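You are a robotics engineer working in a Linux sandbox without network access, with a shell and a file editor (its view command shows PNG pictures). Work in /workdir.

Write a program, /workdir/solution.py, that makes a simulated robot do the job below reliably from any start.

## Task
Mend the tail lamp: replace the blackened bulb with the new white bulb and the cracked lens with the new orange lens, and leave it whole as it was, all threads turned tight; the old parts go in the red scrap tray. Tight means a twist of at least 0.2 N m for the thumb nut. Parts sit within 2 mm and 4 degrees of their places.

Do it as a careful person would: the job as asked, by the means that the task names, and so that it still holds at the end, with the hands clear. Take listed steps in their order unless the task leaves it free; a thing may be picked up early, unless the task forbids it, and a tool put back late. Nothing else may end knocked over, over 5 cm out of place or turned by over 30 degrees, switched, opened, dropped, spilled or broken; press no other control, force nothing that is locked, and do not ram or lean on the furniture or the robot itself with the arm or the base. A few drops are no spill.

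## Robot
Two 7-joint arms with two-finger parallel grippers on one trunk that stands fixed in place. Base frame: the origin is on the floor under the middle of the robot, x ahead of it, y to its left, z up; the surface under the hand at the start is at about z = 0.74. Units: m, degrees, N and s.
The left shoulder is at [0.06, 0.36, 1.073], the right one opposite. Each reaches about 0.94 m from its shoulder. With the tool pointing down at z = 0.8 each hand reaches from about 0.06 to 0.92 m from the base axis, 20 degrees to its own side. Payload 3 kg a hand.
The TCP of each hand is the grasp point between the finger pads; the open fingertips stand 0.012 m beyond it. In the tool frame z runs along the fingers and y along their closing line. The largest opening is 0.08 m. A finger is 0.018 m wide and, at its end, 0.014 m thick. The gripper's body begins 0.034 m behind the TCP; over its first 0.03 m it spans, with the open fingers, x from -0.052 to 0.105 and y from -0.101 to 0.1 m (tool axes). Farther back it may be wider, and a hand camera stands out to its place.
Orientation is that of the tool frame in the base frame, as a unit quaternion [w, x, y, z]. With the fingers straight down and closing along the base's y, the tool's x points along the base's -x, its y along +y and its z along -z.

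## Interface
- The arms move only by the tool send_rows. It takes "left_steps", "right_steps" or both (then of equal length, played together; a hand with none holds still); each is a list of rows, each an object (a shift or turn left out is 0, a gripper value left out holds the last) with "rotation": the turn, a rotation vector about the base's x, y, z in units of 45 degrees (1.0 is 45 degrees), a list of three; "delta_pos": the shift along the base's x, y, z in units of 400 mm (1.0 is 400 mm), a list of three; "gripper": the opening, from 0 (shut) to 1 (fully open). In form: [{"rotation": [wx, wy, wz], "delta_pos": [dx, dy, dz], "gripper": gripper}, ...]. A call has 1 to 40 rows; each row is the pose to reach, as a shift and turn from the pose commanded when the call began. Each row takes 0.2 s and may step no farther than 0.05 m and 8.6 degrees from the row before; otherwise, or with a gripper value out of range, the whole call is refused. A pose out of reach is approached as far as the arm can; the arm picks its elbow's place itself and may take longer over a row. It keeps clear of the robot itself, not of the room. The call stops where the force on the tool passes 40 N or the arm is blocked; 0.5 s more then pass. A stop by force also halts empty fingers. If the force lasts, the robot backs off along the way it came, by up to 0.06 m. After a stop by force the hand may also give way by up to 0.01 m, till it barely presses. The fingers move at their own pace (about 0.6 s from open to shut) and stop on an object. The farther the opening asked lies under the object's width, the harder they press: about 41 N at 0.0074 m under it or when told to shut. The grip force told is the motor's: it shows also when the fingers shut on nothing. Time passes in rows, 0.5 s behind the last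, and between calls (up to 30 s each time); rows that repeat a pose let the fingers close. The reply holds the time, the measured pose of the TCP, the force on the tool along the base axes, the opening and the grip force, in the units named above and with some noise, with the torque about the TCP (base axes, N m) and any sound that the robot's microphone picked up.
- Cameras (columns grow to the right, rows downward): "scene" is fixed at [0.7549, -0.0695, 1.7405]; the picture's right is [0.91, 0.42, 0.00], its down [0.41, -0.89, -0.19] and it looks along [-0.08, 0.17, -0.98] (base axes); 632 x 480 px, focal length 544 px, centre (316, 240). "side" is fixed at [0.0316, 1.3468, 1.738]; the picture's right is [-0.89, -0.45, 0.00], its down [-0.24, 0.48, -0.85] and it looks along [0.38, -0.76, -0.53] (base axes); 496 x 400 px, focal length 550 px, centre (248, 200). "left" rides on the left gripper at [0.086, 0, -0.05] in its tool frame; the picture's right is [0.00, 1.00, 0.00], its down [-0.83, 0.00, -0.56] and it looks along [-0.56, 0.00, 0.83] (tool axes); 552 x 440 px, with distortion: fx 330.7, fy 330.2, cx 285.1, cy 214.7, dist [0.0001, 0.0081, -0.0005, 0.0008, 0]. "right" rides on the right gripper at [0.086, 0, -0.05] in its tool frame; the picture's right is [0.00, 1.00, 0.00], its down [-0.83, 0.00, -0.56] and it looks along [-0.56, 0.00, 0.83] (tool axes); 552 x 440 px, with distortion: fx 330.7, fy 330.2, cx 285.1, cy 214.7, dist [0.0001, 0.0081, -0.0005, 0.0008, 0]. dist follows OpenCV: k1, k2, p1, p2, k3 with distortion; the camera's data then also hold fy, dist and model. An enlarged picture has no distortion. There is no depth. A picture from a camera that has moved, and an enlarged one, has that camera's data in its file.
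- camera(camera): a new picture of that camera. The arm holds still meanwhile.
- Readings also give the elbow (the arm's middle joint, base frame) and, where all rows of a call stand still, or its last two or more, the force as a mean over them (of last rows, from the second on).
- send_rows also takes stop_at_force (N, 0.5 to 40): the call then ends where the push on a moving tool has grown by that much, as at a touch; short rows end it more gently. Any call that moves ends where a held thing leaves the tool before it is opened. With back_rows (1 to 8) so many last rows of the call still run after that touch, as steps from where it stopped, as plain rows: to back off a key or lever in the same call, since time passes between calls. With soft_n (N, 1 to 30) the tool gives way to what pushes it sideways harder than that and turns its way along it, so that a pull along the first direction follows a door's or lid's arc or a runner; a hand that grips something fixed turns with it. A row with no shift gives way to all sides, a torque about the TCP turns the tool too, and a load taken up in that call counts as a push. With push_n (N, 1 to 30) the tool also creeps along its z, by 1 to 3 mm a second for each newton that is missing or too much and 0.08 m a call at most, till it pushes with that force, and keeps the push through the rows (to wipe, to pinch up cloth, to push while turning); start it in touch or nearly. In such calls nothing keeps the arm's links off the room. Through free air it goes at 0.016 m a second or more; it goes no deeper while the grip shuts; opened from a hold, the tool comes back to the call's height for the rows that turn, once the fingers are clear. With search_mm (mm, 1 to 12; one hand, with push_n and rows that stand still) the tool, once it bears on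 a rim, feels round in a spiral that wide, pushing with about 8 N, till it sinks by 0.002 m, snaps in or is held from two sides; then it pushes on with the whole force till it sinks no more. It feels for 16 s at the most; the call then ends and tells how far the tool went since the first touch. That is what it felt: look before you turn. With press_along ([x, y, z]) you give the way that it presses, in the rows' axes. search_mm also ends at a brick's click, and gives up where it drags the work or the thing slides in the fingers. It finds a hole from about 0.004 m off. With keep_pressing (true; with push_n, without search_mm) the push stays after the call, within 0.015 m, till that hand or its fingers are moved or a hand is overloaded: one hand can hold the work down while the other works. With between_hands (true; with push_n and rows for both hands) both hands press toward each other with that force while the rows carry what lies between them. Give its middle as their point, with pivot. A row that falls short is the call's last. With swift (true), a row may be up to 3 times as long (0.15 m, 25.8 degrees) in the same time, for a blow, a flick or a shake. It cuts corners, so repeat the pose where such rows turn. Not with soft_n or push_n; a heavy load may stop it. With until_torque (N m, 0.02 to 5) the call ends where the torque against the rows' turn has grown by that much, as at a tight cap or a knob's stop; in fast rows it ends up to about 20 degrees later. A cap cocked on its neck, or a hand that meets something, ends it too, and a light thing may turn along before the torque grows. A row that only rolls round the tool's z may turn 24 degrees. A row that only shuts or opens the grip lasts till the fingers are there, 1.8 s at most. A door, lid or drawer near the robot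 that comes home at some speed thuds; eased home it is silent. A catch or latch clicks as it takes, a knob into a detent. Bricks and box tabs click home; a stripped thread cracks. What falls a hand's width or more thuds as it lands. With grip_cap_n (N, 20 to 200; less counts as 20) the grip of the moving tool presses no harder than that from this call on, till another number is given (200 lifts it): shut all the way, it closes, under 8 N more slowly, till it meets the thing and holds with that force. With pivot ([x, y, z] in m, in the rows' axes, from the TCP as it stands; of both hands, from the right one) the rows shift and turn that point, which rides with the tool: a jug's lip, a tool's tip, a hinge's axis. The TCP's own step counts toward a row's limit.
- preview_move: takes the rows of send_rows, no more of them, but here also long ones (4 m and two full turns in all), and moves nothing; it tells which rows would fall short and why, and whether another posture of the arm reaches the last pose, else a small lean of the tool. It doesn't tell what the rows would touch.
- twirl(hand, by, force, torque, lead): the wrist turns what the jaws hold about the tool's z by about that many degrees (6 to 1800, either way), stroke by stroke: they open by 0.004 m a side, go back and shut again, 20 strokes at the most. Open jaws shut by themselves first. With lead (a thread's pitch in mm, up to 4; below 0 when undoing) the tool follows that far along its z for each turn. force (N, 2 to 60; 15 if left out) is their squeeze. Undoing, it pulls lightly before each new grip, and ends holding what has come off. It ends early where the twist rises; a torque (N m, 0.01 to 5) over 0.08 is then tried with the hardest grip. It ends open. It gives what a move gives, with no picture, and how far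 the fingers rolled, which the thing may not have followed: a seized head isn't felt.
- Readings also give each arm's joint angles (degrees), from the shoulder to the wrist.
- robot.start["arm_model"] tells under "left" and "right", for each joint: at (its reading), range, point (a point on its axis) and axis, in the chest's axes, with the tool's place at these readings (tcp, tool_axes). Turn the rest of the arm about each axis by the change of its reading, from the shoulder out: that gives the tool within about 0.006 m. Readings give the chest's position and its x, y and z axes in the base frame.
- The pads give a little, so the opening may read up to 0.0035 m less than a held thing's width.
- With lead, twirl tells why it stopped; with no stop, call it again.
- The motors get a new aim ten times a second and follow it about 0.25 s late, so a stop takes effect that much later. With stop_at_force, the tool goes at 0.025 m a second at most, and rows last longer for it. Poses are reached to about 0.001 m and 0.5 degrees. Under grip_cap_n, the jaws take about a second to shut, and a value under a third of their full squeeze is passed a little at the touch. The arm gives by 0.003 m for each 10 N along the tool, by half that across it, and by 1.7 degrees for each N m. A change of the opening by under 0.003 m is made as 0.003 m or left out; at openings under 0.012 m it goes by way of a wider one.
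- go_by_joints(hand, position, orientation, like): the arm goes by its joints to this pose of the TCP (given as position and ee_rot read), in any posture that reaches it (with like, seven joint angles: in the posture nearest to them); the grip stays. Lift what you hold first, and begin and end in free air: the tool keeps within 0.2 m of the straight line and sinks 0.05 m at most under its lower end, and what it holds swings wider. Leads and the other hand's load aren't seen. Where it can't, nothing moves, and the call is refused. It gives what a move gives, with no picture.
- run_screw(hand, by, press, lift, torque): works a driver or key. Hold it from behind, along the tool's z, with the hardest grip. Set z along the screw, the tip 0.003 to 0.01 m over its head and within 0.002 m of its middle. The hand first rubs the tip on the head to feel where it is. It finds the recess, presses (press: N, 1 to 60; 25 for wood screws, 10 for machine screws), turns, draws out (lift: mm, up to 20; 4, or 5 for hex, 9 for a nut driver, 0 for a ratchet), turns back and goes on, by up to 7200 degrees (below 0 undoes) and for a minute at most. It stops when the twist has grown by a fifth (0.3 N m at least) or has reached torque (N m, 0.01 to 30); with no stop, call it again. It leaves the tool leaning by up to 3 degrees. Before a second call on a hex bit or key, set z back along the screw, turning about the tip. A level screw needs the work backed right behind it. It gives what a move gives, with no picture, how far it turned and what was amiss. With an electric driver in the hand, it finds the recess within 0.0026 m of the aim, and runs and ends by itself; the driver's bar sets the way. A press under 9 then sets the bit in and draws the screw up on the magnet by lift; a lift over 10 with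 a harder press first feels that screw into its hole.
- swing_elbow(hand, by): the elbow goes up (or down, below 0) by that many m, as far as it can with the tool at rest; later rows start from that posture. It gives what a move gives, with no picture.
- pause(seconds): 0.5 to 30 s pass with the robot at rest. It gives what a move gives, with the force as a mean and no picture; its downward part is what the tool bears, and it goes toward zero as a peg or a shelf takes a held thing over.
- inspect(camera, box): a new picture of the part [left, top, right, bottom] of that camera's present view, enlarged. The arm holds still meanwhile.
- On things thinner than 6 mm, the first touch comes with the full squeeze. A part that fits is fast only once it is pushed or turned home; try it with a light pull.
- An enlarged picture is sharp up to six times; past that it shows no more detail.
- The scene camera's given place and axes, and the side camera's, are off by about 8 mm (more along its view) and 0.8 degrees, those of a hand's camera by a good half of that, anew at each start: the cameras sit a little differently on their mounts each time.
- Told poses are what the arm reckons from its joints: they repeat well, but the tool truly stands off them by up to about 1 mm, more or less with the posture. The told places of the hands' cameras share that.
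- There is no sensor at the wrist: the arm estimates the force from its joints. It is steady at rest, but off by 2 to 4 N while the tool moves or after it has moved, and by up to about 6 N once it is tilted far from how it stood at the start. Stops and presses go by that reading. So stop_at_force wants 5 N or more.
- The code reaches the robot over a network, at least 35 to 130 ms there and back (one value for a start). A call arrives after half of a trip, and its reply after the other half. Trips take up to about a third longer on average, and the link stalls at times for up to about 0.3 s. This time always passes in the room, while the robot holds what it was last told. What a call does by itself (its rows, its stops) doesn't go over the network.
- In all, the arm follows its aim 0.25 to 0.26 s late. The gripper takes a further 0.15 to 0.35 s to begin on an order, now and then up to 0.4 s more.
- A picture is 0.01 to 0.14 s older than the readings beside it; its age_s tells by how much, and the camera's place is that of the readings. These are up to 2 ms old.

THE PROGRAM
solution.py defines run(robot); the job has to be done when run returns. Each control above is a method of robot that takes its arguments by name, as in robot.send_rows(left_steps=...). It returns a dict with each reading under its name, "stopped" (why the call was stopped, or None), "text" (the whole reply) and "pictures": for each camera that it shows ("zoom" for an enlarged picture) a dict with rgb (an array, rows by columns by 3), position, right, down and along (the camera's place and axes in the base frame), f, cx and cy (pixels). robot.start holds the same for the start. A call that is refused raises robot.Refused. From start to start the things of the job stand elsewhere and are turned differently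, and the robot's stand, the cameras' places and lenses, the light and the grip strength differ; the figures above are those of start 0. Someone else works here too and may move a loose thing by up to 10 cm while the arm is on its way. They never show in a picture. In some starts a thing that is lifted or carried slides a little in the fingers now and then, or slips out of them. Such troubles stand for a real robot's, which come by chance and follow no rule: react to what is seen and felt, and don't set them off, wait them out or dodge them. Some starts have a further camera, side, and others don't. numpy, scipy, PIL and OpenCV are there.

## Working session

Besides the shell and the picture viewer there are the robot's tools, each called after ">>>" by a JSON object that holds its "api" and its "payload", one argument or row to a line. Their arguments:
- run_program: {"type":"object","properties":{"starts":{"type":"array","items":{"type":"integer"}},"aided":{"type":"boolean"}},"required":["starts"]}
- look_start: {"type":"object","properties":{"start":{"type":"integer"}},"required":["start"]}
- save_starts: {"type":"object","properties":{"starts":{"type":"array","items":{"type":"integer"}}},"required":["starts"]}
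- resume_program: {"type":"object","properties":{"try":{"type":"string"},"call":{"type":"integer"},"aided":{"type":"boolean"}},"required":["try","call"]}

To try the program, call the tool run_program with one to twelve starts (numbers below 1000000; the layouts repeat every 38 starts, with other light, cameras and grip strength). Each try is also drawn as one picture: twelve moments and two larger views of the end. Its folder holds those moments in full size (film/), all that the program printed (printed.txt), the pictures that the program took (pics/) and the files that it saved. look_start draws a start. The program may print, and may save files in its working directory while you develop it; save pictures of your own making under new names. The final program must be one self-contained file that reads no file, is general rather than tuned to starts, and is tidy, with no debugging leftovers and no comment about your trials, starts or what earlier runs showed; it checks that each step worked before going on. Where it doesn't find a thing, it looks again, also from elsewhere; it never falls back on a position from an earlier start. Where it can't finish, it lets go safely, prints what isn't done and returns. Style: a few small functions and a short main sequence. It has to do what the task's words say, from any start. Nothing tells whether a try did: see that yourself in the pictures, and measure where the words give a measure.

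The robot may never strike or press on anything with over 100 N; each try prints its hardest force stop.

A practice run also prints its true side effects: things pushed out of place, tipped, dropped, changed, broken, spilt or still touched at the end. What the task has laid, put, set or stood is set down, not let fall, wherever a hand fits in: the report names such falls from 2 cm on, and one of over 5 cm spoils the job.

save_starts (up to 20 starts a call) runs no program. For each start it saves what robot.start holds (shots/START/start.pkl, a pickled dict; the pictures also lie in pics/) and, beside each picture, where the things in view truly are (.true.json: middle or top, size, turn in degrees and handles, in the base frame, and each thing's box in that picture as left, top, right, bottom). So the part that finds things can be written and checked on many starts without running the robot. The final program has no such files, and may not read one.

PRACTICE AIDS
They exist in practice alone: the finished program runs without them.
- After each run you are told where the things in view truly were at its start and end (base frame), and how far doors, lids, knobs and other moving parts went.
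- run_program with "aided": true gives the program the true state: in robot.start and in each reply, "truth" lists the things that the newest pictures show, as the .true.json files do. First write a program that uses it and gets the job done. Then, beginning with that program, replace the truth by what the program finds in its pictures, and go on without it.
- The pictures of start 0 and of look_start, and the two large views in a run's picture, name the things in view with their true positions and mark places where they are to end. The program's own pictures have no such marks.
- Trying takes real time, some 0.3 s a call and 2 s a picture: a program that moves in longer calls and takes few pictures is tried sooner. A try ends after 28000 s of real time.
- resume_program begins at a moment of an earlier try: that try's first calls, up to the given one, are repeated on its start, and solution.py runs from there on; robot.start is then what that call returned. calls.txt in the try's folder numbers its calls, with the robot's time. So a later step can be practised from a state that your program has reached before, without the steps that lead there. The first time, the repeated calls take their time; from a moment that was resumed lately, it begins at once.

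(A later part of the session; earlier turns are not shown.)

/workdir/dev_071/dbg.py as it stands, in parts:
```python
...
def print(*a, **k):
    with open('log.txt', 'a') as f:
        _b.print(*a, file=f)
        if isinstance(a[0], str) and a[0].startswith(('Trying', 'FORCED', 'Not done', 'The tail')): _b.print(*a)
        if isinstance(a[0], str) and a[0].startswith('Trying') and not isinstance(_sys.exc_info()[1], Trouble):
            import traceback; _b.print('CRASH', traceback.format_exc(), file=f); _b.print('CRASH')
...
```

>>> {"api": "run_program", "payload": {
  "starts": [5026,5029,5032,5035,5038,5041,5044,5047,5050,5053,5056,5059]
}}

```text
start 5026: the program ran to its end; ended at 1032 s after 485 calls; force stops 0; side effects: none; picture: runs/071_start5026/film.png
truly, at the start (base frame, m): tail lamp body middle [0.773, 0.021, 0.766], turned -55.0 degrees; orange lens middle [0.599, 0.257, 0.76], turned 151.0 degrees; red lens middle [0.773, 0.021, 0.782], turned -55.0 degrees; white lens middle [0.809, -0.03, 0.782], turned -55.0 degrees; chrome bezel middle [0.773, 0.021, 0.773], turned -55.0 degrees; white bulb middle [0.672, 0.247, 0.751], turned 52.0 degrees; thumb nut middle [0.713, 0.109, 0.786], turned -55.0 degrees; thumb nut middle [0.834, -0.066, 0.786], turned -55.0 degrees; cracked lens middle [0.738, 0.072, 0.782], turned -55.0 degrees; red scrap tray inside top [0.77, -0.255, 0.744], turned -90.0 degrees; red scrap tray middle [0.77, -0.255, 0.755], turned -90.0 degrees; drilled block middle [0.79, 0.335, 0.749], turned -90.0 degrees
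truly, at the end (base frame, m): tail lamp body middle [0.774, 0.022, 0.766], turned -55.0 degrees; orange lens middle [0.738, 0.073, 0.782], turned 159.0 degrees; red lens middle [0.773, 0.022, 0.782], turned -60.0 degrees; white lens middle [0.809, -0.029, 0.782], turned -57.0 degrees; chrome bezel middle [0.773, 0.022, 0.773], turned -55.0 degrees; white bulb middle [0.738, 0.073, 0.768], turned -140.0 degrees; thumb nut middle [0.713, 0.109, 0.786], turned -135.0 degrees; thumb nut middle [0.834, -0.065, 0.786], turned -22.0 degrees; blackened bulb middle [0.741, -0.301, 0.766], turned -90.0 degrees; cracked lens middle [0.768, -0.255, 0.764], turned -1.0 degrees; red scrap tray inside top [0.767, -0.256, 0.744], turned -91.0 degrees
The tail lamp is mended.

start 5029: the program ran to its end; ended at 1089 s after 503 calls; force stops 0; side effects: none; picture: runs/071_start5029/film.png
truly, at the start (base frame, m): tail lamp body middle [0.814, 0.099, 0.766], turned -102.0 degrees; orange lens middle [0.708, 0.304, 0.76], turned -3.0 degrees; red lens middle [0.814, 0.099, 0.782], turned -102.0 degrees; white lens middle [0.802, 0.039, 0.782], turned -102.0 degrees; chrome bezel middle [0.814, 0.099, 0.773], turned -102.0 degrees; white bulb middle [0.785, 0.278, 0.751], turned -99.0 degrees; thumb nut middle [0.836, 0.203, 0.786], turned -102.0 degrees; thumb nut middle [0.793, -0.004, 0.786], turned -102.0 degrees; cracked lens middle [0.827, 0.16, 0.782], turned -102.0 degrees; red scrap tray inside top [0.82, -0.155, 0.744], turned -90.0 degrees; red scrap tray middle [0.82, -0.155, 0.755], turned -90.0 degrees; drilled block middle [0.84, 0.435, 0.749], turned -90.0 degrees
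truly, at the end (base frame, m): tail lamp body middle [0.81, 0.1, 0.766], turned -102.0 degrees; orange lens middle [0.823, 0.16, 0.782], turned -2.0 degrees; red lens middle [0.81, 0.099, 0.782], turned -102.0 degrees; white lens middle [0.797, 0.039, 0.782], turned -103.0 degrees; chrome bezel middle [0.809, 0.099, 0.773], turned -103.0 degrees; white bulb middle [0.823, 0.16, 0.768], turned -156.0 degrees; thumb nut middle [0.832, 0.203, 0.786], turned 139.0 degrees; thumb nut middle [0.787, -0.004, 0.786], turned -139.0 degrees; blackened bulb middle [0.796, -0.124, 0.766], turned -88.0 degrees; cracked lens middle [0.817, -0.171, 0.764], turned -166.0 degrees; red scrap tray inside top [0.819, -0.155, 0.744], turned -90.0 degrees
The tail lamp is mended.

start 5032: the program ran to its end; ended at 1012 s after 467 calls; force stops 0; side effects: none; picture: runs/071_start5032/film.png
truly, at the start (base frame, m): tail lamp body middle [0.745, 0.054, 0.766], turned -66.0 degrees; orange lens middle [0.602, 0.271, 0.76], turned 162.0 degrees; red lens middle [0.745, 0.054, 0.782], turned -66.0 degrees; white lens middle [0.77, -0.003, 0.782], turned -66.0 degrees; chrome bezel middle [0.745, 0.054, 0.773], turned -66.0 degrees; white bulb middle [0.535, 0.413, 0.751], turned -82.0 degrees; thumb nut middle [0.702, 0.15, 0.786], turned -66.0 degrees; thumb nut middle [0.788, -0.043, 0.786], turned -66.0 degrees; cracked lens middle [0.72, 0.11, 0.782], turned -66.0 degrees; red scrap tray inside top [0.72, -0.205, 0.744], turned -90.0 degrees; drilled block middle [0.74, 0.385, 0.749], turned -90.0 degrees; red scrap tray middle [0.72, -0.205, 0.755], turned -90.0 degrees
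truly, at the end (base frame, m): tail lamp body middle [0.744, 0.054, 0.766], turned -66.0 degrees; orange lens middle [0.718, 0.111, 0.782], turned 163.0 degrees; red lens middle [0.744, 0.054, 0.782], turned -67.0 degrees; white lens middle [0.769, -0.003, 0.782], turned -66.0 degrees; chrome bezel middle [0.743, 0.054, 0.773], turned -66.0 degrees; white bulb middle [0.718, 0.111, 0.768], turned -30.0 degrees; thumb nut middle [0.7, 0.151, 0.786], turned -58.0 degrees; thumb nut middle [0.787, -0.043, 0.786], turned -96.0 degrees; blackened bulb middle [0.728, -0.167, 0.766], turned -91.0 degrees; cracked lens middle [0.718, -0.221, 0.764], turned 0.0 degrees; red scrap tray inside top [0.72, -0.205, 0.744], turned -90.0 degrees; drilled block middle [0.74, 0.385, 0.749], turned -90.0 degrees
The tail lamp is mended.

start 5035: the program ran to its end; ended at 1032 s after 481 calls; force stops 0; side effects: none; picture: runs/071_start5035/film.png
truly, at the start (base frame, m): tail lamp body middle [0.715, 0.007, 0.766], turned -65.0 degrees; orange lens middle [0.549, 0.044, 0.76], turned -142.0 degrees; red lens middle [0.715, 0.007, 0.782], turned -65.0 degrees; white lens middle [0.742, -0.049, 0.782], turned -65.0 degrees; chrome bezel middle [0.715, 0.007, 0.773], turned -65.0 degrees; white bulb middle [0.593, 0.325, 0.751], turned 7.0 degrees; thumb nut middle [0.67, 0.103, 0.786], turned -65.0 degrees; thumb nut middle [0.76, -0.089, 0.786], turned -65.0 degrees; cracked lens middle [0.689, 0.063, 0.782], turned -65.0 degrees; red scrap tray inside top [0.67, -0.255, 0.744], turned -90.0 degrees; red scrap tray middle [0.67, -0.255, 0.755], turned -90.0 degrees; drilled block middle [0.69, 0.335, 0.749], turned -90.0 degrees
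truly, at the end (base frame, m): tail lamp body middle [0.716, 0.006, 0.766], turned -65.0 degrees; orange lens middle [0.69, 0.063, 0.782], turned 171.0 degrees; red lens middle [0.716, 0.006, 0.782], turned -65.0 degrees; white lens middle [0.742, -0.05, 0.782], turned -65.0 degrees; chrome bezel middle [0.716, 0.005, 0.773], turned -65.0 degrees; white bulb middle [0.69, 0.063, 0.768], turned -41.0 degrees; thumb nut middle [0.672, 0.103, 0.786], turned -160.0 degrees; thumb nut middle [0.76, -0.09, 0.786], turned -73.0 degrees; blackened bulb middle [0.686, -0.292, 0.766], turned -90.0 degrees; cracked lens middle [0.668, -0.241, 0.764], turned 0.0 degrees; red scrap tray inside top [0.67, -0.255, 0.744], turned -90.0 degrees; drilled block middle [0.69, 0.335, 0.749], turned -90.0 degrees; red scrap tray middle [0.67, -0.255, 0.755], turned -90.0 degrees
The tail lamp is mended.

start 5038: the program ran to its end; ended at 1102 s after 501 calls; force stops 0; side effects: none; picture: runs/071_start5038/film.png
truly, at the start (base frame, m): tail lamp body middle [0.703, 0.143, 0.766], turned -114.0 degrees; orange lens middle [0.689, 0.482, 0.76], turned -156.0 degrees; red lens middle [0.703, 0.143, 0.782], turned -114.0 degrees; white lens middle [0.678, 0.086, 0.782], turned -114.0 degrees; chrome bezel middle [0.703, 0.143, 0.773], turned -114.0 degrees; white bulb middle [0.843, 0.286, 0.751], turned -24.0 degrees; thumb nut middle [0.746, 0.24, 0.786], turned -114.0 degrees; thumb nut middle [0.66, 0.046, 0.786], turned -114.0 degrees; cracked lens middle [0.728, 0.2, 0.782], turned -114.0 degrees; red scrap tray inside top [0.77, -0.155, 0.744], turned -90.0 degrees; drilled block middle [0.79, 0.435, 0.749], turned -90.0 degrees; red scrap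 tray middle [0.77, -0.155, 0.755], turned -90.0 degrees
truly, at the end (base frame, m): tail lamp body middle [0.701, 0.138, 0.766], turned -114.0 degrees; orange lens middle [0.726, 0.195, 0.782], turned 116.0 degrees; red lens middle [0.701, 0.138, 0.782], turned -114.0 degrees; white lens middle [0.675, 0.081, 0.782], turned -114.0 degrees; chrome bezel middle [0.7, 0.138, 0.773], turned -114.0 degrees; white bulb middle [0.726, 0.195, 0.768], turned -158.0 degrees; thumb nut middle [0.744, 0.235, 0.786], turned 72.0 degrees; thumb nut middle [0.658, 0.041, 0.786], turned -145.0 degrees; blackened bulb middle [0.77, -0.202, 0.766], turned -89.0 degrees; cracked lens middle [0.77, -0.133, 0.764], turned 0.0 degrees; red scrap tray inside top [0.77, -0.155, 0.744], turned -90.0 degrees
The tail lamp is mended.

start 5041: the program ran to its end; ended at 1071 s after 459 calls; force stops 0; side effects: none; picture: runs/071_start5041/film.png
truly, at the start (base frame, m): tail lamp body middle [0.641, 0.075, 0.766], turned -99.0 degrees; orange lens middle [0.605, 0.342, 0.76], turned 42.0 degrees; red lens middle [0.641, 0.075, 0.782], turned -99.0 degrees; white lens middle [0.631, 0.014, 0.782], turned -99.0 degrees; chrome bezel middle [0.641, 0.075, 0.773], turned -99.0 degrees; white bulb middle [0.688, 0.26, 0.751], turned 102.0 degrees; thumb nut middle [0.657, 0.18, 0.786], turned -99.0 degrees; thumb nut middle [0.624, -0.029, 0.786], turned -99.0 degrees; cracked lens middle [0.651, 0.136, 0.782], turned -99.0 degrees; red scrap tray inside top [0.72, -0.155, 0.744], turned -90.0 degrees; drilled block middle [0.74, 0.435, 0.749], turned -90.0 degrees; red scrap tray middle [0.72, -0.155, 0.755], turned -90.0 degrees; tail lamp leaflet middle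 [0.932, 0.111, 0.873], turned -90.0 degrees
truly, at the end (base frame, m): tail lamp body middle [0.642, 0.079, 0.766], turned -99.0 degrees; orange lens middle [0.652, 0.139, 0.782], turned 42.0 degrees; red lens middle [0.642, 0.078, 0.782], turned -99.0 degrees; white lens middle [0.633, 0.017, 0.782], turned -99.0 degrees; chrome bezel middle [0.642, 0.079, 0.773], turned -99.0 degrees; white bulb middle [0.652, 0.14, 0.768], turned -111.0 degrees; thumb nut middle [0.659, 0.183, 0.786], turned 120.0 degrees; thumb nut middle [0.626, -0.026, 0.786], turned -98.0 degrees; blackened bulb middle [0.703, -0.11, 0.766], turned -90.0 degrees; cracked lens middle [0.719, -0.17, 0.764], turned 0.0 degrees; red scrap tray inside top [0.72, -0.155, 0.744], turned -90.0 degrees; drilled block middle [0.74, 0.435, 0.749], turned -90.0 degrees
The tail lamp is mended.

start 5044: the program ran to its end; ended at 1047 s after 496 calls; force stops 0; side effects: none; picture: runs/071_start5044/film.png
truly, at the start (base frame, m): tail lamp body middle [0.571, -0.009, 0.766], turned -80.0 degrees; orange lens middle [0.458, 0.349, 0.76], turned 19.0 degrees; red lens middle [0.571, -0.009, 0.782], turned -80.0 degrees; white lens middle [0.582, -0.07, 0.782], turned -80.0 degrees; chrome bezel middle [0.571, -0.009, 0.773], turned -80.0 degrees; white bulb middle [0.538, 0.274, 0.751], turned 2.0 degrees; thumb nut middle [0.552, 0.095, 0.786], turned -80.0 degrees; thumb nut middle [0.589, -0.114, 0.786], turned -80.0 degrees; cracked lens middle [0.56, 0.052, 0.782], turned -80.0 degrees; red scrap tray inside top [0.62, -0.255, 0.744], turned -90.0 degrees; red scrap tray middle [0.62, -0.255, 0.755], turned -90.0 degrees; drilled block middle [0.64, 0.335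, 0.749], turned -90.0 degrees; tail lamp leaflet middle [0.943, 0.103, 0.873], turned -89.0 degrees
truly, at the end (base frame, m): tail lamp body middle [0.57, -0.007, 0.766], turned -80.0 degrees; orange lens middle [0.56, 0.053, 0.782], turned 22.0 degrees; red lens middle [0.57, -0.008, 0.782], turned -80.0 degrees; white lens middle [0.581, -0.069, 0.782], turned -80.0 degrees; chrome bezel middle [0.57, -0.008, 0.773], turned -80.0 degrees; white bulb middle [0.559, 0.054, 0.768], turned -120.0 degrees; thumb nut middle [0.552, 0.097, 0.786], turned 158.0 degrees; thumb nut middle [0.589, -0.111, 0.786], turned -112.0 degrees; blackened bulb middle [0.628, -0.211, 0.766], turned -108.0 degrees; cracked lens middle [0.619, -0.255, 0.764], turned 0.0 degrees; red scrap tray inside top [0.62, -0.255, 0.744], turned -90.0 degrees; drilled block middle [0.64, 0.335, 0.749], turned -90.0 degrees; red scrap tray middle [0.62, -0.255, 0.755], turned -90.0 degrees
Trying to put the bezel back: the bezel slipped out of the fingers
Trying to put the bezel back: the bezel has slid in the fingers
The tail lamp is mended.

start 5047: the program ran to its end; ended at 1031 s after 487 calls; force stops 0; side effects: none; picture: runs/071_start5047/film.png
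truly, at the start (base frame, m): tail lamp body middle [0.764, 0.102, 0.766], turned -111.0 degrees; orange lens middle [0.605, 0.353, 0.76], turned 45.0 degrees; red lens middle [0.764, 0.102, 0.782], turned -111.0 degrees; white lens middle [0.742, 0.044, 0.782], turned -111.0 degrees; chrome bezel middle [0.764, 0.102, 0.773], turned -111.0 degrees; white bulb middle [0.919, 0.183, 0.751], turned -9.0 degrees; thumb nut middle [0.802, 0.201, 0.786], turned -111.0 degrees; thumb nut middle [0.726, 0.003, 0.786], turned -111.0 degrees; cracked lens middle [0.786, 0.16, 0.782], turned -111.0 degrees; red scrap tray inside top [0.77, -0.155, 0.744], turned -90.0 degrees; red scrap tray middle [0.77, -0.155, 0.755], turned -90.0 degrees; drilled block middle [0.79, 0.435, 0.749], turned -90.0 degrees
truly, at the end (base frame, m): tail lamp body middle [0.762, 0.099, 0.766], turned -111.0 degrees; orange lens middle [0.785, 0.157, 0.782], turned 44.0 degrees; red lens middle [0.763, 0.099, 0.782], turned -112.0 degrees; white lens middle [0.74, 0.041, 0.782], turned -111.0 degrees; chrome bezel middle [0.762, 0.1, 0.773], turned -112.0 degrees; white bulb middle [0.785, 0.157, 0.768], turned -156.0 degrees; thumb nut middle [0.801, 0.198, 0.786], turned 98.0 degrees; thumb nut middle [0.724, 0.001, 0.786], turned -131.0 degrees; blackened bulb middle [0.754, -0.112, 0.766], turned -90.0 degrees; cracked lens middle [0.77, -0.171, 0.764], turned 0.0 degrees; red scrap tray inside top [0.77, -0.155, 0.744], turned -90.0 degrees
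Trying to fit the new bulb: the hand doesn't reach the place for the new bulb
The tail lamp is mended.

start 5050: the program ran to its end; ended at 1058 s after 503 calls; force stops 1, the hardest at 44 N; side effects: none; picture: runs/071_start5050/film.png
truly, at the start (base frame, m): tail lamp body middle [0.574, 0.174, 0.766], turned -23.0 degrees; orange lens middle [0.477, 0.407, 0.76], turned 125.0 degrees; red lens middle [0.574, 0.174, 0.782], turned -23.0 degrees; white lens middle [0.631, 0.149, 0.782], turned -23.0 degrees; chrome bezel middle [0.574, 0.174, 0.773], turned -23.0 degrees; white bulb middle [0.536, 0.348, 0.751], turned -135.0 degrees; thumb nut middle [0.476, 0.216, 0.786], turned -23.0 degrees; thumb nut middle [0.671, 0.132, 0.786], turned -23.0 degrees; cracked lens middle [0.517, 0.198, 0.782], turned -23.0 degrees; red scrap tray inside top [0.62, -0.155, 0.744], turned -90.0 degrees; drilled block middle [0.596, 0.414, 0.749], turned -91.0 degrees; red scrap tray middle [0.62, -0.155, 0.755], turned -90.0 degrees
truly, at the end (base frame, m): tail lamp body middle [0.572, 0.172, 0.766], turned -24.0 degrees; orange lens middle [0.515, 0.198, 0.782], turned 166.0 degrees; red lens middle [0.572, 0.173, 0.782], turned -25.0 degrees; white lens middle [0.628, 0.147, 0.782], turned -25.0 degrees; chrome bezel middle [0.571, 0.172, 0.773], turned -24.0 degrees; white bulb middle [0.515, 0.198, 0.768], turned -31.0 degrees; thumb nut middle [0.475, 0.216, 0.786], turned -153.0 degrees; thumb nut middle [0.668, 0.129, 0.786], turned -98.0 degrees; blackened bulb middle [0.628, -0.112, 0.766], turned -90.0 degrees; cracked lens middle [0.621, -0.171, 0.764], turned 0.0 degrees; red scrap tray inside top [0.62, -0.155, 0.744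], turned -90.0 degrees; drilled block middle [0.596, 0.414, 0.749], turned -91.0 degrees
Trying to fit the new lens: the left hand was stopped: stopped in row 1 (left hand): the force on the tool passed its limit at 44 N (the readings are from after the stop); the commanded pose is now the measured one
The tail lamp is mended.

start 5053: the program ran to its end; ended at 1095 s after 515 calls; force stops 0; side effects: none; picture: runs/071_start5053/film.png
truly, at the start (base frame, m): tail lamp body middle [0.67, 0.042, 0.766], turned -76.0 degrees; orange lens middle [0.651, 0.3, 0.76], turned 168.0 degrees; red lens middle [0.67, 0.042, 0.782], turned -76.0 degrees; white lens middle [0.685, -0.018, 0.782], turned -76.0 degrees; chrome bezel middle [0.67, 0.042, 0.773], turned -76.0 degrees; white bulb middle [0.713, 0.419, 0.751], turned 71.0 degrees; thumb nut middle [0.643, 0.145, 0.786], turned -76.0 degrees; thumb nut middle [0.696, -0.06, 0.786], turned -76.0 degrees; cracked lens middle [0.654, 0.102, 0.782], turned -76.0 degrees; red scrap tray inside top [0.854, 0.092, 0.744], turned -164.0 degrees; red scrap tray middle [0.854, 0.092, 0.755], turned -164.0 degrees
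truly, at the end (base frame, m): tail lamp body middle [0.665, 0.04, 0.766], turned -75.0 degrees; orange lens middle [0.649, 0.101, 0.782], turned 164.0 degrees; red lens middle [0.665, 0.04, 0.782], turned -72.0 degrees; white lens middle [0.682, -0.019, 0.782], turned -78.0 degrees; chrome bezel middle [0.665, 0.041, 0.773], turned -75.0 degrees; white bulb middle [0.649, 0.1, 0.768], turned -151.0 degrees; thumb nut middle [0.638, 0.143, 0.786], turned -122.0 degrees; thumb nut middle [0.693, -0.062, 0.786], turned 25.0 degrees; blackened bulb middle [0.881, 0.121, 0.755], turned -73.0 degrees; cracked lens middle [0.827, 0.092, 0.764], turned -20.0 degrees; red scrap tray inside top [0.854, 0.092, 0.744], turned -164.0 degrees
Trying to undo a thumb nut: the thumb nut slipped out of the fingers
Trying to put the bezel back: the bezel has slid in the fingers
The tail lamp is mended.

start 5056: the program ran to its end; ended at 1083 s after 488 calls; force stops 0; side effects: none; picture: runs/071_start5056/film.png
truly, at the start (base frame, m): tail lamp body middle [0.794, 0.091, 0.766], turned -126.0 degrees; orange lens middle [0.601, 0.226, 0.76], turned -26.0 degrees; red lens middle [0.794, 0.091, 0.782], turned -126.0 degrees; white lens middle [0.758, 0.041, 0.782], turned -126.0 degrees; chrome bezel middle [0.794, 0.091, 0.773], turned -126.0 degrees; white bulb middle [0.878, 0.295, 0.751], turned 28.0 degrees; thumb nut middle [0.856, 0.177, 0.786], turned -126.0 degrees; thumb nut middle [0.733, 0.005, 0.786], turned -126.0 degrees; cracked lens middle [0.83, 0.141, 0.782], turned -126.0 degrees; red scrap tray inside top [0.793, -0.136, 0.744], turned 5.0 degrees; drilled block middle [0.79, 0.335, 0.749], turned -90.0 degrees; red scrap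 tray middle [0.793, -0.136, 0.755], turned 5.0 degrees
truly, at the end (base frame, m): tail lamp body middle [0.792, 0.091, 0.766], turned -125.0 degrees; orange lens middle [0.829, 0.142, 0.782], turned -47.0 degrees; red lens middle [0.792, 0.092, 0.782], turned -125.0 degrees; white lens middle [0.757, 0.04, 0.782], turned -126.0 degrees; chrome bezel middle [0.793, 0.092, 0.773], turned -126.0 degrees; white bulb middle [0.828, 0.142, 0.768], turned -41.0 degrees; thumb nut middle [0.854, 0.178, 0.786], turned 172.0 degrees; thumb nut middle [0.731, 0.004, 0.786], turned -159.0 degrees; blackened bulb middle [0.746, -0.114, 0.766], turned -176.0 degrees; cracked lens middle [0.792, -0.135, 0.764], turned -86.0 degrees; red scrap tray inside top [0.792, -0.135, 0.744], turned 4.0 degrees
The tail lamp is mended.

start 5059: the program ran to its end; ended at 993 s after 461 calls; force stops 0; side effects: none; picture: runs/071_start5059/film.png
truly, at the start (base frame, m): tail lamp body middle [0.73, 0.115, 0.766], turned -144.0 degrees; orange lens middle [0.628, 0.443, 0.76], turned 79.0 degrees; red lens middle [0.73, 0.115, 0.782], turned -144.0 degrees; white lens middle [0.68, 0.078, 0.782], turned -144.0 degrees; chrome bezel middle [0.73, 0.115, 0.773], turned -144.0 degrees; white bulb middle [0.618, 0.286, 0.751], turned -52.0 degrees; thumb nut middle [0.815, 0.178, 0.786], turned -144.0 degrees; thumb nut middle [0.644, 0.052, 0.786], turned -144.0 degrees; cracked lens middle [0.78, 0.151, 0.782], turned -144.0 degrees; red scrap tray inside top [0.72, -0.155, 0.744], turned -90.0 degrees; red scrap tray middle [0.72, -0.155, 0.755], turned -90.0 degrees; drilled block middle [0.74, 0.435, 0.749], turned -90.0 degrees
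truly, at the end (base frame, m): tail lamp body middle [0.729, 0.111, 0.766], turned -143.0 degrees; orange lens middle [0.778, 0.149, 0.782], turned 51.0 degrees; red lens middle [0.728, 0.112, 0.782], turned -143.0 degrees; white lens middle [0.68, 0.074, 0.782], turned -143.0 degrees; chrome bezel middle [0.729, 0.112, 0.773], turned -143.0 degrees; white bulb middle [0.778, 0.149, 0.768], turned -153.0 degrees; thumb nut middle [0.813, 0.176, 0.786], turned -179.0 degrees; thumb nut middle [0.644, 0.047, 0.786], turned -144.0 degrees; blackened bulb middle [0.727, -0.11, 0.766], turned -89.0 degrees; cracked lens middle [0.721, -0.17, 0.764], turned 0.0 degrees; red scrap tray inside top [0.72, -0.155, 0.744], turned -90.0 degrees; drilled block middle [0.74, 0.435, 0.749], turned -90.0 degrees
The tail lamp is mended.
```

View /workdir/runs/071_start5053/film.png

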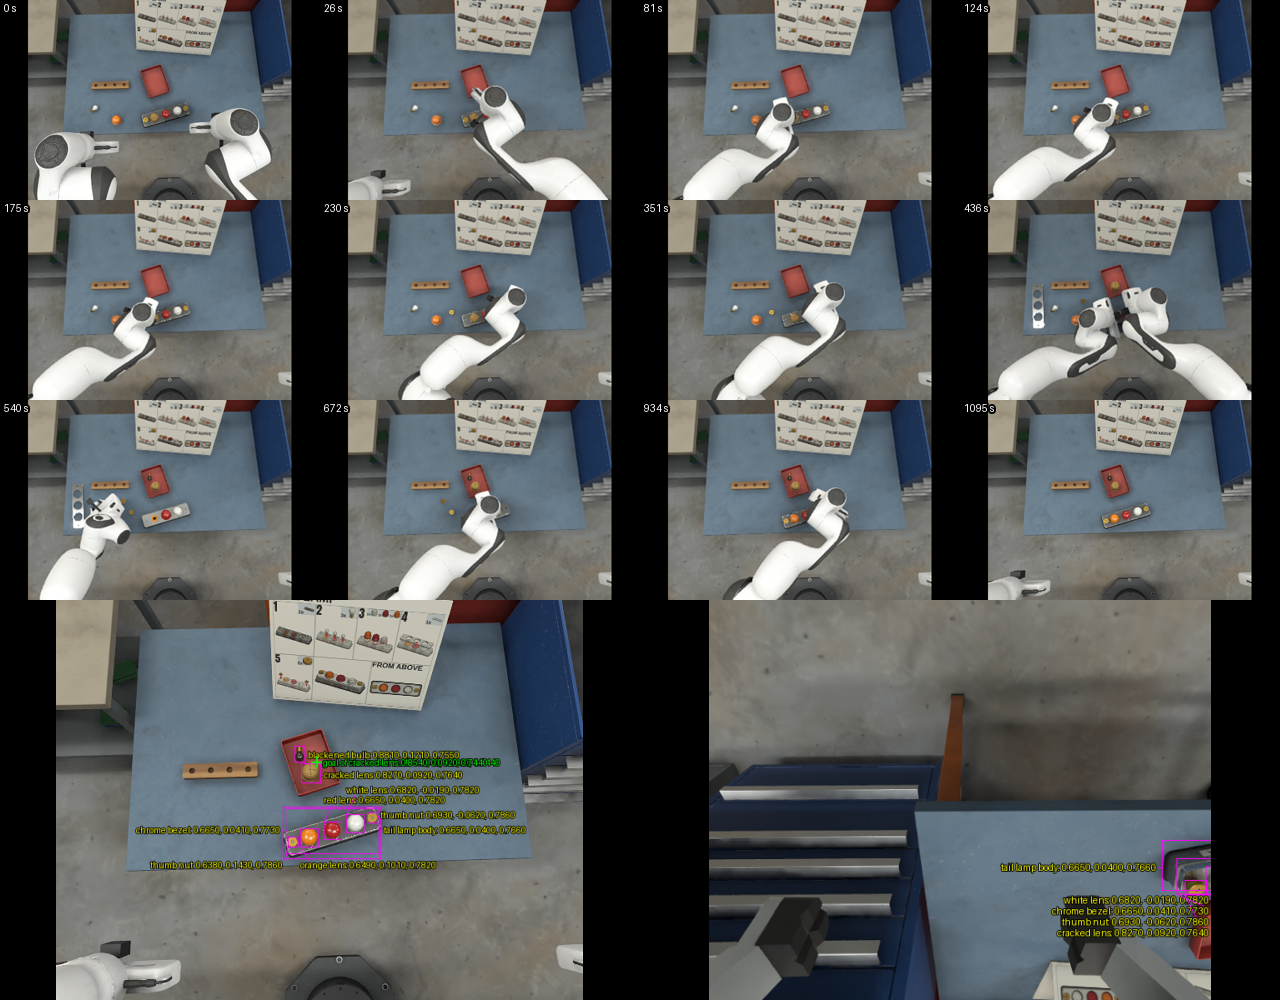

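```bash
cd /workdir && cmp solution.py clean_v7.py && echo same; grep -n "44 N\|force on the tool passed" -B3 -A1 runs/071_start5050/calls.txt | cut -c1-220; python3 -c "
print(sorted(n%38 for n in range(5026,5060,3)))
print([(n,n%38) for n in range(6015,6049,3)])
print([(n,n%38) for n in range(7004,7038,3)])"
```

```text
same
[2, 5, 10, 13, 16, 19, 22, 25, 28, 31, 34, 37]
[(6015, 11), (6018, 14), (6021, 17), (6024, 20), (6027, 23), (6030, 26), (6033, 29), (6036, 32), (6039, 35), (6042, 0), (6045, 3), (6048, 6)]
[(7004, 12), (7007, 15), (7010, 18), (7013, 21), (7016, 24), (7019, 27), (7022, 30), (7025, 33), (7028, 36), (7031, 1), (7034, 4), (7037, 7)]
```

>>> {"api": "run_program", "payload": {
  "starts": [6015,6018,6021,6024,6027,6030,6033,6036,6039,6042,6045,6048]
}}

```text
start 6015: the program ran to its end; ended at 1196 s after 524 calls; force stops 0; side effects: none; picture: runs/072_start6015/film.png
truly, at the start (base frame, m): tail lamp body middle [0.631, 0.144, 0.766], turned -141.0 degrees; orange lens middle [0.614, 0.469, 0.76], turned 0.0 degrees; red lens middle [0.631, 0.144, 0.782], turned -141.0 degrees; white lens middle [0.583, 0.105, 0.782], turned -141.0 degrees; chrome bezel middle [0.631, 0.144, 0.773], turned -141.0 degrees; white bulb middle [0.614, 0.307, 0.751], turned -48.0 degrees; thumb nut middle [0.713, 0.211, 0.786], turned -141.0 degrees; thumb nut middle [0.549, 0.077, 0.786], turned -141.0 degrees; cracked lens middle [0.679, 0.183, 0.782], turned -141.0 degrees; red scrap tray inside top [0.72, -0.155, 0.744], turned -90.0 degrees; red scrap tray middle [0.72, -0.155, 0.755], turned -90.0 degrees; drilled block middle [0.74, 0.435, 0.749], turned -90.0 degrees
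truly, at the end (base frame, m): tail lamp body middle [0.631, 0.143, 0.766], turned -140.0 degrees; orange lens middle [0.679, 0.183, 0.782], turned -37.0 degrees; red lens middle [0.631, 0.143, 0.782], turned -138.0 degrees; white lens middle [0.584, 0.103, 0.782], turned -137.0 degrees; chrome bezel middle [0.632, 0.144, 0.773], turned -140.0 degrees; white bulb middle [0.679, 0.183, 0.768], turned 165.0 degrees; thumb nut middle [0.713, 0.211, 0.786], turned -101.0 degrees; thumb nut middle [0.55, 0.075, 0.786], turned -128.0 degrees; blackened bulb middle [0.69, -0.118, 0.766], turned -90.0 degrees; cracked lens middle [0.718, -0.169, 0.764], turned 0.0 degrees; red scrap tray inside top [0.717, -0.154, 0.744], turned -89.0 degrees; drilled block middle [0.74, 0.435, 0.749], turned -90.0 degrees
Trying to put the bezel back: the left hand finds no room or doesn't reach
The tail lamp is mended.

start 6018: the program ran to its end; ended at 1068 s after 481 calls; force stops 0; side effects: none; picture: runs/072_start6018/film.png
truly, at the start (base frame, m): tail lamp body middle [0.705, 0.01, 0.766], turned -118.0 degrees; orange lens middle [0.658, 0.223, 0.76], turned -112.0 degrees; red lens middle [0.705, 0.01, 0.782], turned -118.0 degrees; white lens middle [0.676, -0.045, 0.782], turned -118.0 degrees; chrome bezel middle [0.705, 0.01, 0.773], turned -118.0 degrees; white bulb middle [0.538, 0.136, 0.751], turned -131.0 degrees; thumb nut middle [0.756, 0.103, 0.786], turned -118.0 degrees; thumb nut middle [0.655, -0.083, 0.786], turned -118.0 degrees; cracked lens middle [0.735, 0.064, 0.782], turned -118.0 degrees; red scrap tray inside top [0.72, -0.255, 0.744], turned -90.0 degrees; red scrap tray middle [0.72, -0.255, 0.755], turned -90.0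 degrees; drilled block middle [0.74, 0.335, 0.749], turned -90.0 degrees
truly, at the end (base frame, m): tail lamp body middle [0.703, 0.006, 0.766], turned -118.0 degrees; orange lens middle [0.732, 0.061, 0.782], turned -116.0 degrees; red lens middle [0.703, 0.006, 0.782], turned -119.0 degrees; white lens middle [0.674, -0.048, 0.782], turned -119.0 degrees; chrome bezel middle [0.703, 0.007, 0.773], turned -118.0 degrees; white bulb middle [0.733, 0.061, 0.768], turned -14.0 degrees; thumb nut middle [0.753, 0.1, 0.786], turned -164.0 degrees; thumb nut middle [0.653, -0.087, 0.786], turned -116.0 degrees; blackened bulb middle [0.71, -0.3, 0.766], turned -90.0 degrees; cracked lens middle [0.719, -0.24, 0.764], turned 0.0 degrees; red scrap tray inside top [0.72, -0.255, 0.744], turned -90.0 degrees
The tail lamp is mended.

start 6021: the program ran to its end; ended at 974 s after 446 calls; force stops 0; side effects: none; picture: runs/072_start6021/film.png
truly, at the start (base frame, m): tail lamp body middle [0.578, 0.017, 0.766], turned -85.0 degrees; orange lens middle [0.834, 0.393, 0.76], turned -29.0 degrees; red lens middle [0.578, 0.017, 0.782], turned -85.0 degrees; white lens middle [0.584, -0.045, 0.782], turned -85.0 degrees; chrome bezel middle [0.578, 0.017, 0.773], turned -85.0 degrees; white bulb middle [0.57, 0.187, 0.751], turned 174.0 degrees; thumb nut middle [0.568, 0.123, 0.786], turned -85.0 degrees; thumb nut middle [0.587, -0.089, 0.786], turned -85.0 degrees; cracked lens middle [0.572, 0.079, 0.782], turned -85.0 degrees; red scrap tray inside top [0.761, 0.129, 0.744], turned -134.0 degrees
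truly, at the end (base frame, m): tail lamp body middle [0.58, 0.017, 0.766], turned -85.0 degrees; orange lens middle [0.574, 0.079, 0.782], turned 20.0 degrees; red lens middle [0.58, 0.017, 0.782], turned -85.0 degrees; white lens middle [0.586, -0.045, 0.782], turned -85.0 degrees; chrome bezel middle [0.58, 0.017, 0.773], turned -85.0 degrees; white bulb middle [0.574, 0.079, 0.768], turned -61.0 degrees; thumb nut middle [0.57, 0.123, 0.786], turned 103.0 degrees; thumb nut middle [0.59, -0.088, 0.786], turned -96.0 degrees; blackened bulb middle [0.784, 0.162, 0.766], turned 47.0 degrees; cracked lens middle [0.735, 0.103, 0.764], turned 46.0 degrees; red scrap tray inside top [0.761, 0.129, 0.744], turned -134.0 degrees; drilled block middle [0.74, 0.435, 0.749], turned -90.0 degrees
The tail lamp is mended.

start 6024: the program ran to its end; ended at 1154 s after 532 calls; force stops 0; side effects: none; picture: runs/072_start6024/film.png
truly, at the start (base frame, m): tail lamp body middle [0.72, 0.082, 0.766], turned -4.0 degrees; orange lens middle [0.782, 0.249, 0.76], turned -168.0 degrees; red lens middle [0.72, 0.082, 0.782], turned -4.0 degrees; white lens middle [0.782, 0.077, 0.782], turned -4.0 degrees; chrome bezel middle [0.72, 0.082, 0.773], turned -4.0 degrees; white bulb middle [0.641, 0.265, 0.751], turned 99.0 degrees; thumb nut middle [0.614, 0.09, 0.786], turned -4.0 degrees; thumb nut middle [0.826, 0.074, 0.786], turned -4.0 degrees; cracked lens middle [0.658, 0.087, 0.782], turned -4.0 degrees; red scrap tray inside top [0.77, -0.155, 0.744], turned -90.0 degrees; red scrap tray middle [0.77, -0.155, 0.755], turned -90.0 degrees; drilled block middle [0.79, 0.435, 0.749], turned -90.0 degrees
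truly, at the end (base frame, m): tail lamp body middle [0.72, 0.082, 0.766], turned -5.0 degrees; orange lens middle [0.658, 0.088, 0.782], turned -64.0 degrees; red lens middle [0.72, 0.082, 0.782], turned -7.0 degrees; white lens middle [0.782, 0.077, 0.782], turned -1.0 degrees; chrome bezel middle [0.72, 0.082, 0.773], turned -5.0 degrees; white bulb middle [0.658, 0.088, 0.768], turned 1.0 degrees; thumb nut middle [0.614, 0.092, 0.786], turned -125.0 degrees; thumb nut middle [0.825, 0.073, 0.786], turned -78.0 degrees; blackened bulb middle [0.763, -0.12, 0.766], turned -91.0 degrees; cracked lens middle [0.77, -0.171, 0.764], turned 0.0 degrees; red scrap tray inside top [0.77, -0.155, 0.744], turned -90.0 degrees
The tail lamp is mended.

start 6027: the program ran to its end; ended at 1069 s after 513 calls; force stops 0; side effects: none; picture: runs/072_start6027/film.png
truly, at the start (base frame, m): tail lamp body middle [0.784, 0.132, 0.766], turned -63.0 degrees; orange lens middle [0.639, 0.099, 0.76], turned -70.0 degrees; red lens middle [0.784, 0.132, 0.782], turned -63.0 degrees; white lens middle [0.813, 0.076, 0.782], turned -63.0 degrees; chrome bezel middle [0.784, 0.132, 0.773], turned -63.0 degrees; white bulb middle [0.626, 0.236, 0.751], turned 20.0 degrees; thumb nut middle [0.736, 0.226, 0.786], turned -63.0 degrees; thumb nut middle [0.833, 0.037, 0.786], turned -63.0 degrees; cracked lens middle [0.756, 0.187, 0.782], turned -63.0 degrees; red scrap tray inside top [0.77, -0.105, 0.744], turned -90.0 degrees; red scrap tray middle [0.77, -0.105, 0.755], turned -90.0 degrees; drilled block middle [0.79, 0.485, 0.749], turned -90.0 degrees
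truly, at the end (base frame, m): tail lamp body middle [0.783, 0.132, 0.766], turned -63.0 degrees; orange lens middle [0.754, 0.187, 0.782], turned -106.0 degrees; red lens middle [0.783, 0.131, 0.782], turned -63.0 degrees; white lens middle [0.812, 0.076, 0.782], turned -61.0 degrees; chrome bezel middle [0.782, 0.131, 0.773], turned -63.0 degrees; white bulb middle [0.755, 0.187, 0.768], turned -146.0 degrees; thumb nut middle [0.735, 0.226, 0.786], turned 176.0 degrees; thumb nut middle [0.832, 0.037, 0.786], turned -100.0 degrees; blackened bulb middle [0.761, -0.068, 0.766], turned -91.0 degrees; cracked lens middle [0.77, -0.12, 0.764], turned 0.0 degrees; red scrap tray inside top [0.77, -0.105, 0.744], turned -90.0 degrees
The tail lamp is mended.

start 6030: the program ran to its end; ended at 1049 s after 509 calls; force stops 0; side effects: none; picture: runs/072_start6030/film.png
truly, at the start (base frame, m): tail lamp body middle [0.675, -0.071, 0.766], turned -109.0 degrees; orange lens middle [0.6, 0.294, 0.76], turned -90.0 degrees; red lens middle [0.675, -0.071, 0.782], turned -109.0 degrees; white lens middle [0.655, -0.13, 0.782], turned -109.0 degrees; chrome bezel middle [0.675, -0.071, 0.773], turned -109.0 degrees; white bulb middle [0.499, 0.054, 0.751], turned 67.0 degrees; thumb nut middle [0.71, 0.029, 0.786], turned -109.0 degrees; thumb nut middle [0.64, -0.171, 0.786], turned -109.0 degrees; cracked lens middle [0.695, -0.013, 0.782], turned -109.0 degrees; red scrap tray inside top [0.67, -0.305, 0.744], turned -90.0 degrees; red scrap tray middle [0.67, -0.305, 0.755], turned -90.0 degrees; drilled block middle [0.69, 0.285, 0.749], turned -90.0 degrees
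truly, at the end (base frame, m): tail lamp body middle [0.673, -0.07, 0.766], turned -109.0 degrees; orange lens middle [0.693, -0.011, 0.782], turned -85.0 degrees; red lens middle [0.673, -0.07, 0.782], turned -109.0 degrees; white lens middle [0.653, -0.129, 0.782], turned -109.0 degrees; chrome bezel middle [0.673, -0.07, 0.773], turned -109.0 degrees; white bulb middle [0.693, -0.011, 0.768], turned -26.0 degrees; thumb nut middle [0.708, 0.03, 0.786], turned -172.0 degrees; thumb nut middle [0.639, -0.17, 0.786], turned -145.0 degrees; blackened bulb middle [0.685, -0.351, 0.766], turned -93.0 degrees; cracked lens middle [0.67, -0.29, 0.764], turned 0.0 degrees; red scrap tray inside top [0.67, -0.305, 0.744], turned -90.0 degrees; red scrap tray middle [0.67, -0.305, 0.755], turned -90.0 degrees; drilled block middle [0.69, 0.285, 0.749], turned -90.0 degrees
Trying to screw a thumb nut tight: the fingers didn't close on the thumb nut
The tail lamp is mended.

start 6033: the program ran to its end; ended at 1058 s after 496 calls; force stops 0; side effects: none; picture: runs/072_start6033/film.png
truly, at the start (base frame, m): tail lamp body middle [0.616, 0.218, 0.766], turned -104.0 degrees; orange lens middle [0.81, 0.238, 0.76], turned 105.0 degrees; red lens middle [0.616, 0.218, 0.782], turned -104.0 degrees; white lens middle [0.601, 0.158, 0.782], turned -104.0 degrees; chrome bezel middle [0.616, 0.218, 0.773], turned -104.0 degrees; white bulb middle [0.739, 0.325, 0.751], turned 158.0 degrees; thumb nut middle [0.641, 0.321, 0.786], turned -104.0 degrees; thumb nut middle [0.591, 0.115, 0.786], turned -104.0 degrees; cracked lens middle [0.63, 0.278, 0.782], turned -104.0 degrees; red scrap tray inside top [0.72, -0.105, 0.744], turned -90.0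 degrees; red scrap tray middle [0.72, -0.105, 0.755], turned -90.0 degrees; drilled block middle [0.74, 0.485, 0.749], turned -90.0 degrees
truly, at the end (base frame, m): tail lamp body middle [0.612, 0.216, 0.766], turned -104.0 degrees; orange lens middle [0.627, 0.277, 0.782], turned 87.0 degrees; red lens middle [0.612, 0.216, 0.782], turned -107.0 degrees; white lens middle [0.598, 0.156, 0.782], turned -103.0 degrees; chrome bezel middle [0.612, 0.217, 0.773], turned -104.0 degrees; white bulb middle [0.627, 0.277, 0.768], turned -120.0 degrees; thumb nut middle [0.637, 0.319, 0.786], turned 150.0 degrees; thumb nut middle [0.587, 0.113, 0.786], turned -151.0 degrees; blackened bulb middle [0.71, -0.06, 0.766], turned -90.0 degrees; cracked lens middle [0.721, -0.12, 0.764], turned 6.0 degrees; red scrap tray inside top [0.72, -0.105, 0.744], turned -90.0 degrees
The tail lamp is mended.

start 6036: the program ran to its end; ended at 974 s after 454 calls; force stops 0; side effects: none; picture: runs/072_start6036/film.png
truly, at the start (base frame, m): tail lamp body middle [0.605, 0.054, 0.766], turned -77.0 degrees; orange lens middle [0.54, 0.247, 0.76], turned 13.0 degrees; red lens middle [0.605, 0.054, 0.782], turned -77.0 degrees; white lens middle [0.619, -0.006, 0.782], turned -77.0 degrees; chrome bezel middle [0.605, 0.054, 0.773], turned -77.0 degrees; white bulb middle [0.78, 0.257, 0.751], turned 3.0 degrees; thumb nut middle [0.581, 0.157, 0.786], turned -77.0 degrees; thumb nut middle [0.629, -0.049, 0.786], turned -77.0 degrees; cracked lens middle [0.591, 0.114, 0.782], turned -77.0 degrees; red scrap tray inside top [0.67, -0.205, 0.744], turned -90.0 degrees; drilled block middle [0.69, 0.385, 0.749], turned -90.0 degrees; red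 scrap tray middle [0.67, -0.205, 0.755], turned -90.0 degrees
truly, at the end (base frame, m): tail lamp body middle [0.606, 0.053, 0.766], turned -77.0 degrees; orange lens middle [0.593, 0.114, 0.782], turned 14.0 degrees; red lens middle [0.607, 0.053, 0.782], turned -77.0 degrees; white lens middle [0.62, -0.008, 0.782], turned -77.0 degrees; chrome bezel middle [0.606, 0.052, 0.773], turned -77.0 degrees; white bulb middle [0.593, 0.114, 0.768], turned -152.0 degrees; thumb nut middle [0.583, 0.156, 0.786], turned 154.0 degrees; thumb nut middle [0.63, -0.05, 0.786], turned -108.0 degrees; blackened bulb middle [0.684, -0.162, 0.766], turned -89.0 degrees; cracked lens middle [0.698, -0.224, 0.764], turned -1.0 degrees; red scrap tray inside top [0.67, -0.205, 0.744], turned -90.0 degrees; drilled block middle [0.69, 0.385, 0.749], turned -90.0 degrees
Trying to fit the new lens: the new lens slipped out of the fingers
The tail lamp is mended.

start 6039: the program ran to its end; ended at 991 s after 455 calls; force stops 0; side effects: none; picture: runs/072_start6039/film.png
truly, at the start (base frame, m): tail lamp body middle [0.572, 0.026, 0.766], turned -100.0 degrees; orange lens middle [0.706, 0.149, 0.76], turned 154.0 degrees; red lens middle [0.572, 0.026, 0.782], turned -100.0 degrees; white lens middle [0.562, -0.035, 0.782], turned -100.0 degrees; chrome bezel middle [0.572, 0.026, 0.773], turned -100.0 degrees; white bulb middle [0.546, 0.255, 0.751], turned 110.0 degrees; thumb nut middle [0.591, 0.13, 0.786], turned -100.0 degrees; thumb nut middle [0.554, -0.078, 0.786], turned -100.0 degrees; cracked lens middle [0.583, 0.087, 0.782], turned -100.0 degrees; red scrap tray inside top [0.67, -0.255, 0.744], turned -90.0 degrees; red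 scrap tray middle [0.67, -0.255, 0.755], turned -90.0 degrees; drilled block middle [0.69, 0.335, 0.749], turned -90.0 degrees; tail lamp leaflet middle [0.92, -0.062, 0.873], turned -90.0 degrees
truly, at the end (base frame, m): tail lamp body middle [0.574, 0.033, 0.766], turned -101.0 degrees; orange lens middle [0.585, 0.094, 0.782], turned -177.0 degrees; red lens middle [0.574, 0.032, 0.782], turned -101.0 degrees; white lens middle [0.562, -0.028, 0.782], turned -101.0 degrees; chrome bezel middle [0.573, 0.033, 0.773], turned -101.0 degrees; white bulb middle [0.586, 0.093, 0.768], turned -148.0 degrees; thumb nut middle [0.594, 0.137, 0.786], turned 141.0 degrees; thumb nut middle [0.555, -0.072, 0.786], turned -85.0 degrees; blackened bulb middle [0.677, -0.293, 0.766], turned -90.0 degrees; cracked lens middle [0.668, -0.241, 0.764], turned 1.0 degrees; red scrap tray inside top [0.67, -0.255, 0.744], turned -90.0 degrees; drilled block middle [0.69, 0.335, 0.749], turned -90.0 degrees; red scrap tray middle [0.67, -0.255, 0.755], turned -90.0 degrees
The tail lamp is mended.

start 6042: the program ran to its end; ended at 1052 s after 494 calls; force stops 0; side effects: none; picture: runs/072_start6042/film.png
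truly, at the start (base frame, m): tail lamp body middle [0.711, 0.13, 0.766], turned -76.0 degrees; orange lens middle [0.578, 0.418, 0.76], turned 21.0 degrees; red lens middle [0.711, 0.13, 0.782], turned -76.0 degrees; white lens middle [0.726, 0.07, 0.782], turned -76.0 degrees; chrome bezel middle [0.711, 0.13, 0.773], turned -76.0 degrees; white bulb middle [0.54, 0.19, 0.751], turned -178.0 degrees; thumb nut middle [0.685, 0.233, 0.786], turned -76.0 degrees; thumb nut middle [0.737, 0.028, 0.786], turned -76.0 degrees; cracked lens middle [0.696, 0.191, 0.782], turned -76.0 degrees; red scrap tray inside top [0.72, -0.155, 0.744], turned -90.0 degrees; drilled block middle [0.74, 0.435, 0.749], turned -90.0 degrees; red scrap tray middle [0.72, -0.155, 0.755], turned -90.0 degrees
truly, at the end (base frame, m): tail lamp body middle [0.707, 0.129, 0.766], turned -76.0 degrees; orange lens middle [0.691, 0.189, 0.782], turned 10.0 degrees; red lens middle [0.707, 0.128, 0.782], turned -76.0 degrees; white lens middle [0.723, 0.068, 0.782], turned -76.0 degrees; chrome bezel middle [0.707, 0.128, 0.773], turned -76.0 degrees; white bulb middle [0.692, 0.189, 0.768], turned -125.0 degrees; thumb nut middle [0.681, 0.232, 0.786], turned -87.0 degrees; thumb nut middle [0.733, 0.026, 0.786], turned -86.0 degrees; blackened bulb middle [0.712, -0.11, 0.766], turned -88.0 degrees; cracked lens middle [0.72, -0.17, 0.764], turned 0.0 degrees; red scrap tray inside top [0.72, -0.155, 0.744], turned -90.0 degrees; drilled block middle [0.74, 0.435, 0.749], turned -90.0 degrees
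The tail lamp is mended.

start 6045: the program ran to its end; ended at 1140 s after 526 calls; force stops 0; side effects: none; picture: runs/072_start6045/film.png
truly, at the start (base frame, m): tail lamp body middle [0.631, 0.151, 0.766], turned -152.0 degrees; orange lens middle [0.744, 0.328, 0.76], turned 5.0 degrees; red lens middle [0.631, 0.151, 0.782], turned -152.0 degrees; white lens middle [0.576, 0.122, 0.782], turned -152.0 degrees; chrome bezel middle [0.631, 0.151, 0.773], turned -152.0 degrees; white bulb middle [0.534, 0.477, 0.751], turned -25.0 degrees; thumb nut middle [0.725, 0.2, 0.786], turned -152.0 degrees; thumb nut middle [0.537, 0.101, 0.786], turned -152.0 degrees; cracked lens middle [0.686, 0.179, 0.782], turned -152.0 degrees; red scrap tray inside top [0.62, -0.105, 0.744], turned -90.0 degrees; red scrap tray middle [0.62, -0.105, 0.755], turned -90.0 degrees; drilled block middle [0.64, 0.485, 0.749], turned -90.0 degrees; tail lamp leaflet middle [0.908, 0.175, 0.873], turned -84.0 degrees
truly, at the end (base frame, m): tail lamp body middle [0.631, 0.15, 0.766], turned -152.0 degrees; orange lens middle [0.687, 0.179, 0.782], turned -142.0 degrees; red lens middle [0.631, 0.151, 0.782], turned -152.0 degrees; white lens middle [0.577, 0.121, 0.782], turned -153.0 degrees; chrome bezel middle [0.631, 0.151, 0.773], turned -152.0 degrees; white bulb middle [0.686, 0.179, 0.768], turned -68.0 degrees; thumb nut middle [0.725, 0.2, 0.786], turned 16.0 degrees; thumb nut middle [0.538, 0.1, 0.786], turned -2.0 degrees; blackened bulb middle [0.627, -0.059, 0.766], turned -89.0 degrees; cracked lens middle [0.621, -0.12, 0.764], turned -11.0 degrees; red scrap tray inside top [0.62, -0.105, 0.744], turned -90.0 degrees; drilled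 block middle [0.64, 0.485, 0.749], turned -90.0 degrees
Trying to undo a thumb nut: the thumb nut slipped out of the fingers
Trying to take off the bezel: the bezel slipped out of the fingers
The tail lamp is mended.

start 6048: the program ran to its end; ended at 1068 s after 493 calls; force stops 0; side effects: none; picture: runs/072_start6048/film.png
truly, at the start (base frame, m): tail lamp body middle [0.764, 0.051, 0.766], turned -129.0 degrees; orange lens middle [0.686, 0.327, 0.76], turned -125.0 degrees; red lens middle [0.764, 0.051, 0.782], turned -129.0 degrees; white lens middle [0.725, 0.002, 0.782], turned -129.0 degrees; chrome bezel middle [0.764, 0.051, 0.773], turned -129.0 degrees; white bulb middle [0.64, 0.228, 0.751], turned -173.0 degrees; thumb nut middle [0.83, 0.133, 0.786], turned -129.0 degrees; thumb nut middle [0.697, -0.032, 0.786], turned -129.0 degrees; cracked lens middle [0.803, 0.099, 0.782], turned -129.0 degrees; red scrap tray inside top [0.77, -0.205, 0.744], turned -90.0 degrees; red scrap tray middle [0.77, -0.205, 0.755], turned -90.0 degrees; drilled block middle [0.79, 0.385, 0.749], turned -90.0 degrees
truly, at the end (base frame, m): tail lamp body middle [0.763, 0.047, 0.766], turned -129.0 degrees; orange lens middle [0.802, 0.096, 0.782], turned -95.0 degrees; red lens middle [0.762, 0.047, 0.782], turned -128.0 degrees; white lens middle [0.723, -0.001, 0.782], turned -126.0 degrees; chrome bezel middle [0.762, 0.047, 0.773], turned -129.0 degrees; white bulb middle [0.801, 0.096, 0.768], turned -135.0 degrees; thumb nut middle [0.829, 0.13, 0.786], turned 169.0 degrees; thumb nut middle [0.696, -0.035, 0.786], turned -175.0 degrees; blackened bulb middle [0.785, -0.159, 0.766], turned -91.0 degrees; cracked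 lens middle [0.769, -0.221, 0.764], turned 0.0 degrees; red scrap tray inside top [0.77, -0.205, 0.744], turned -90.0 degrees
The tail lamp is mended.
```

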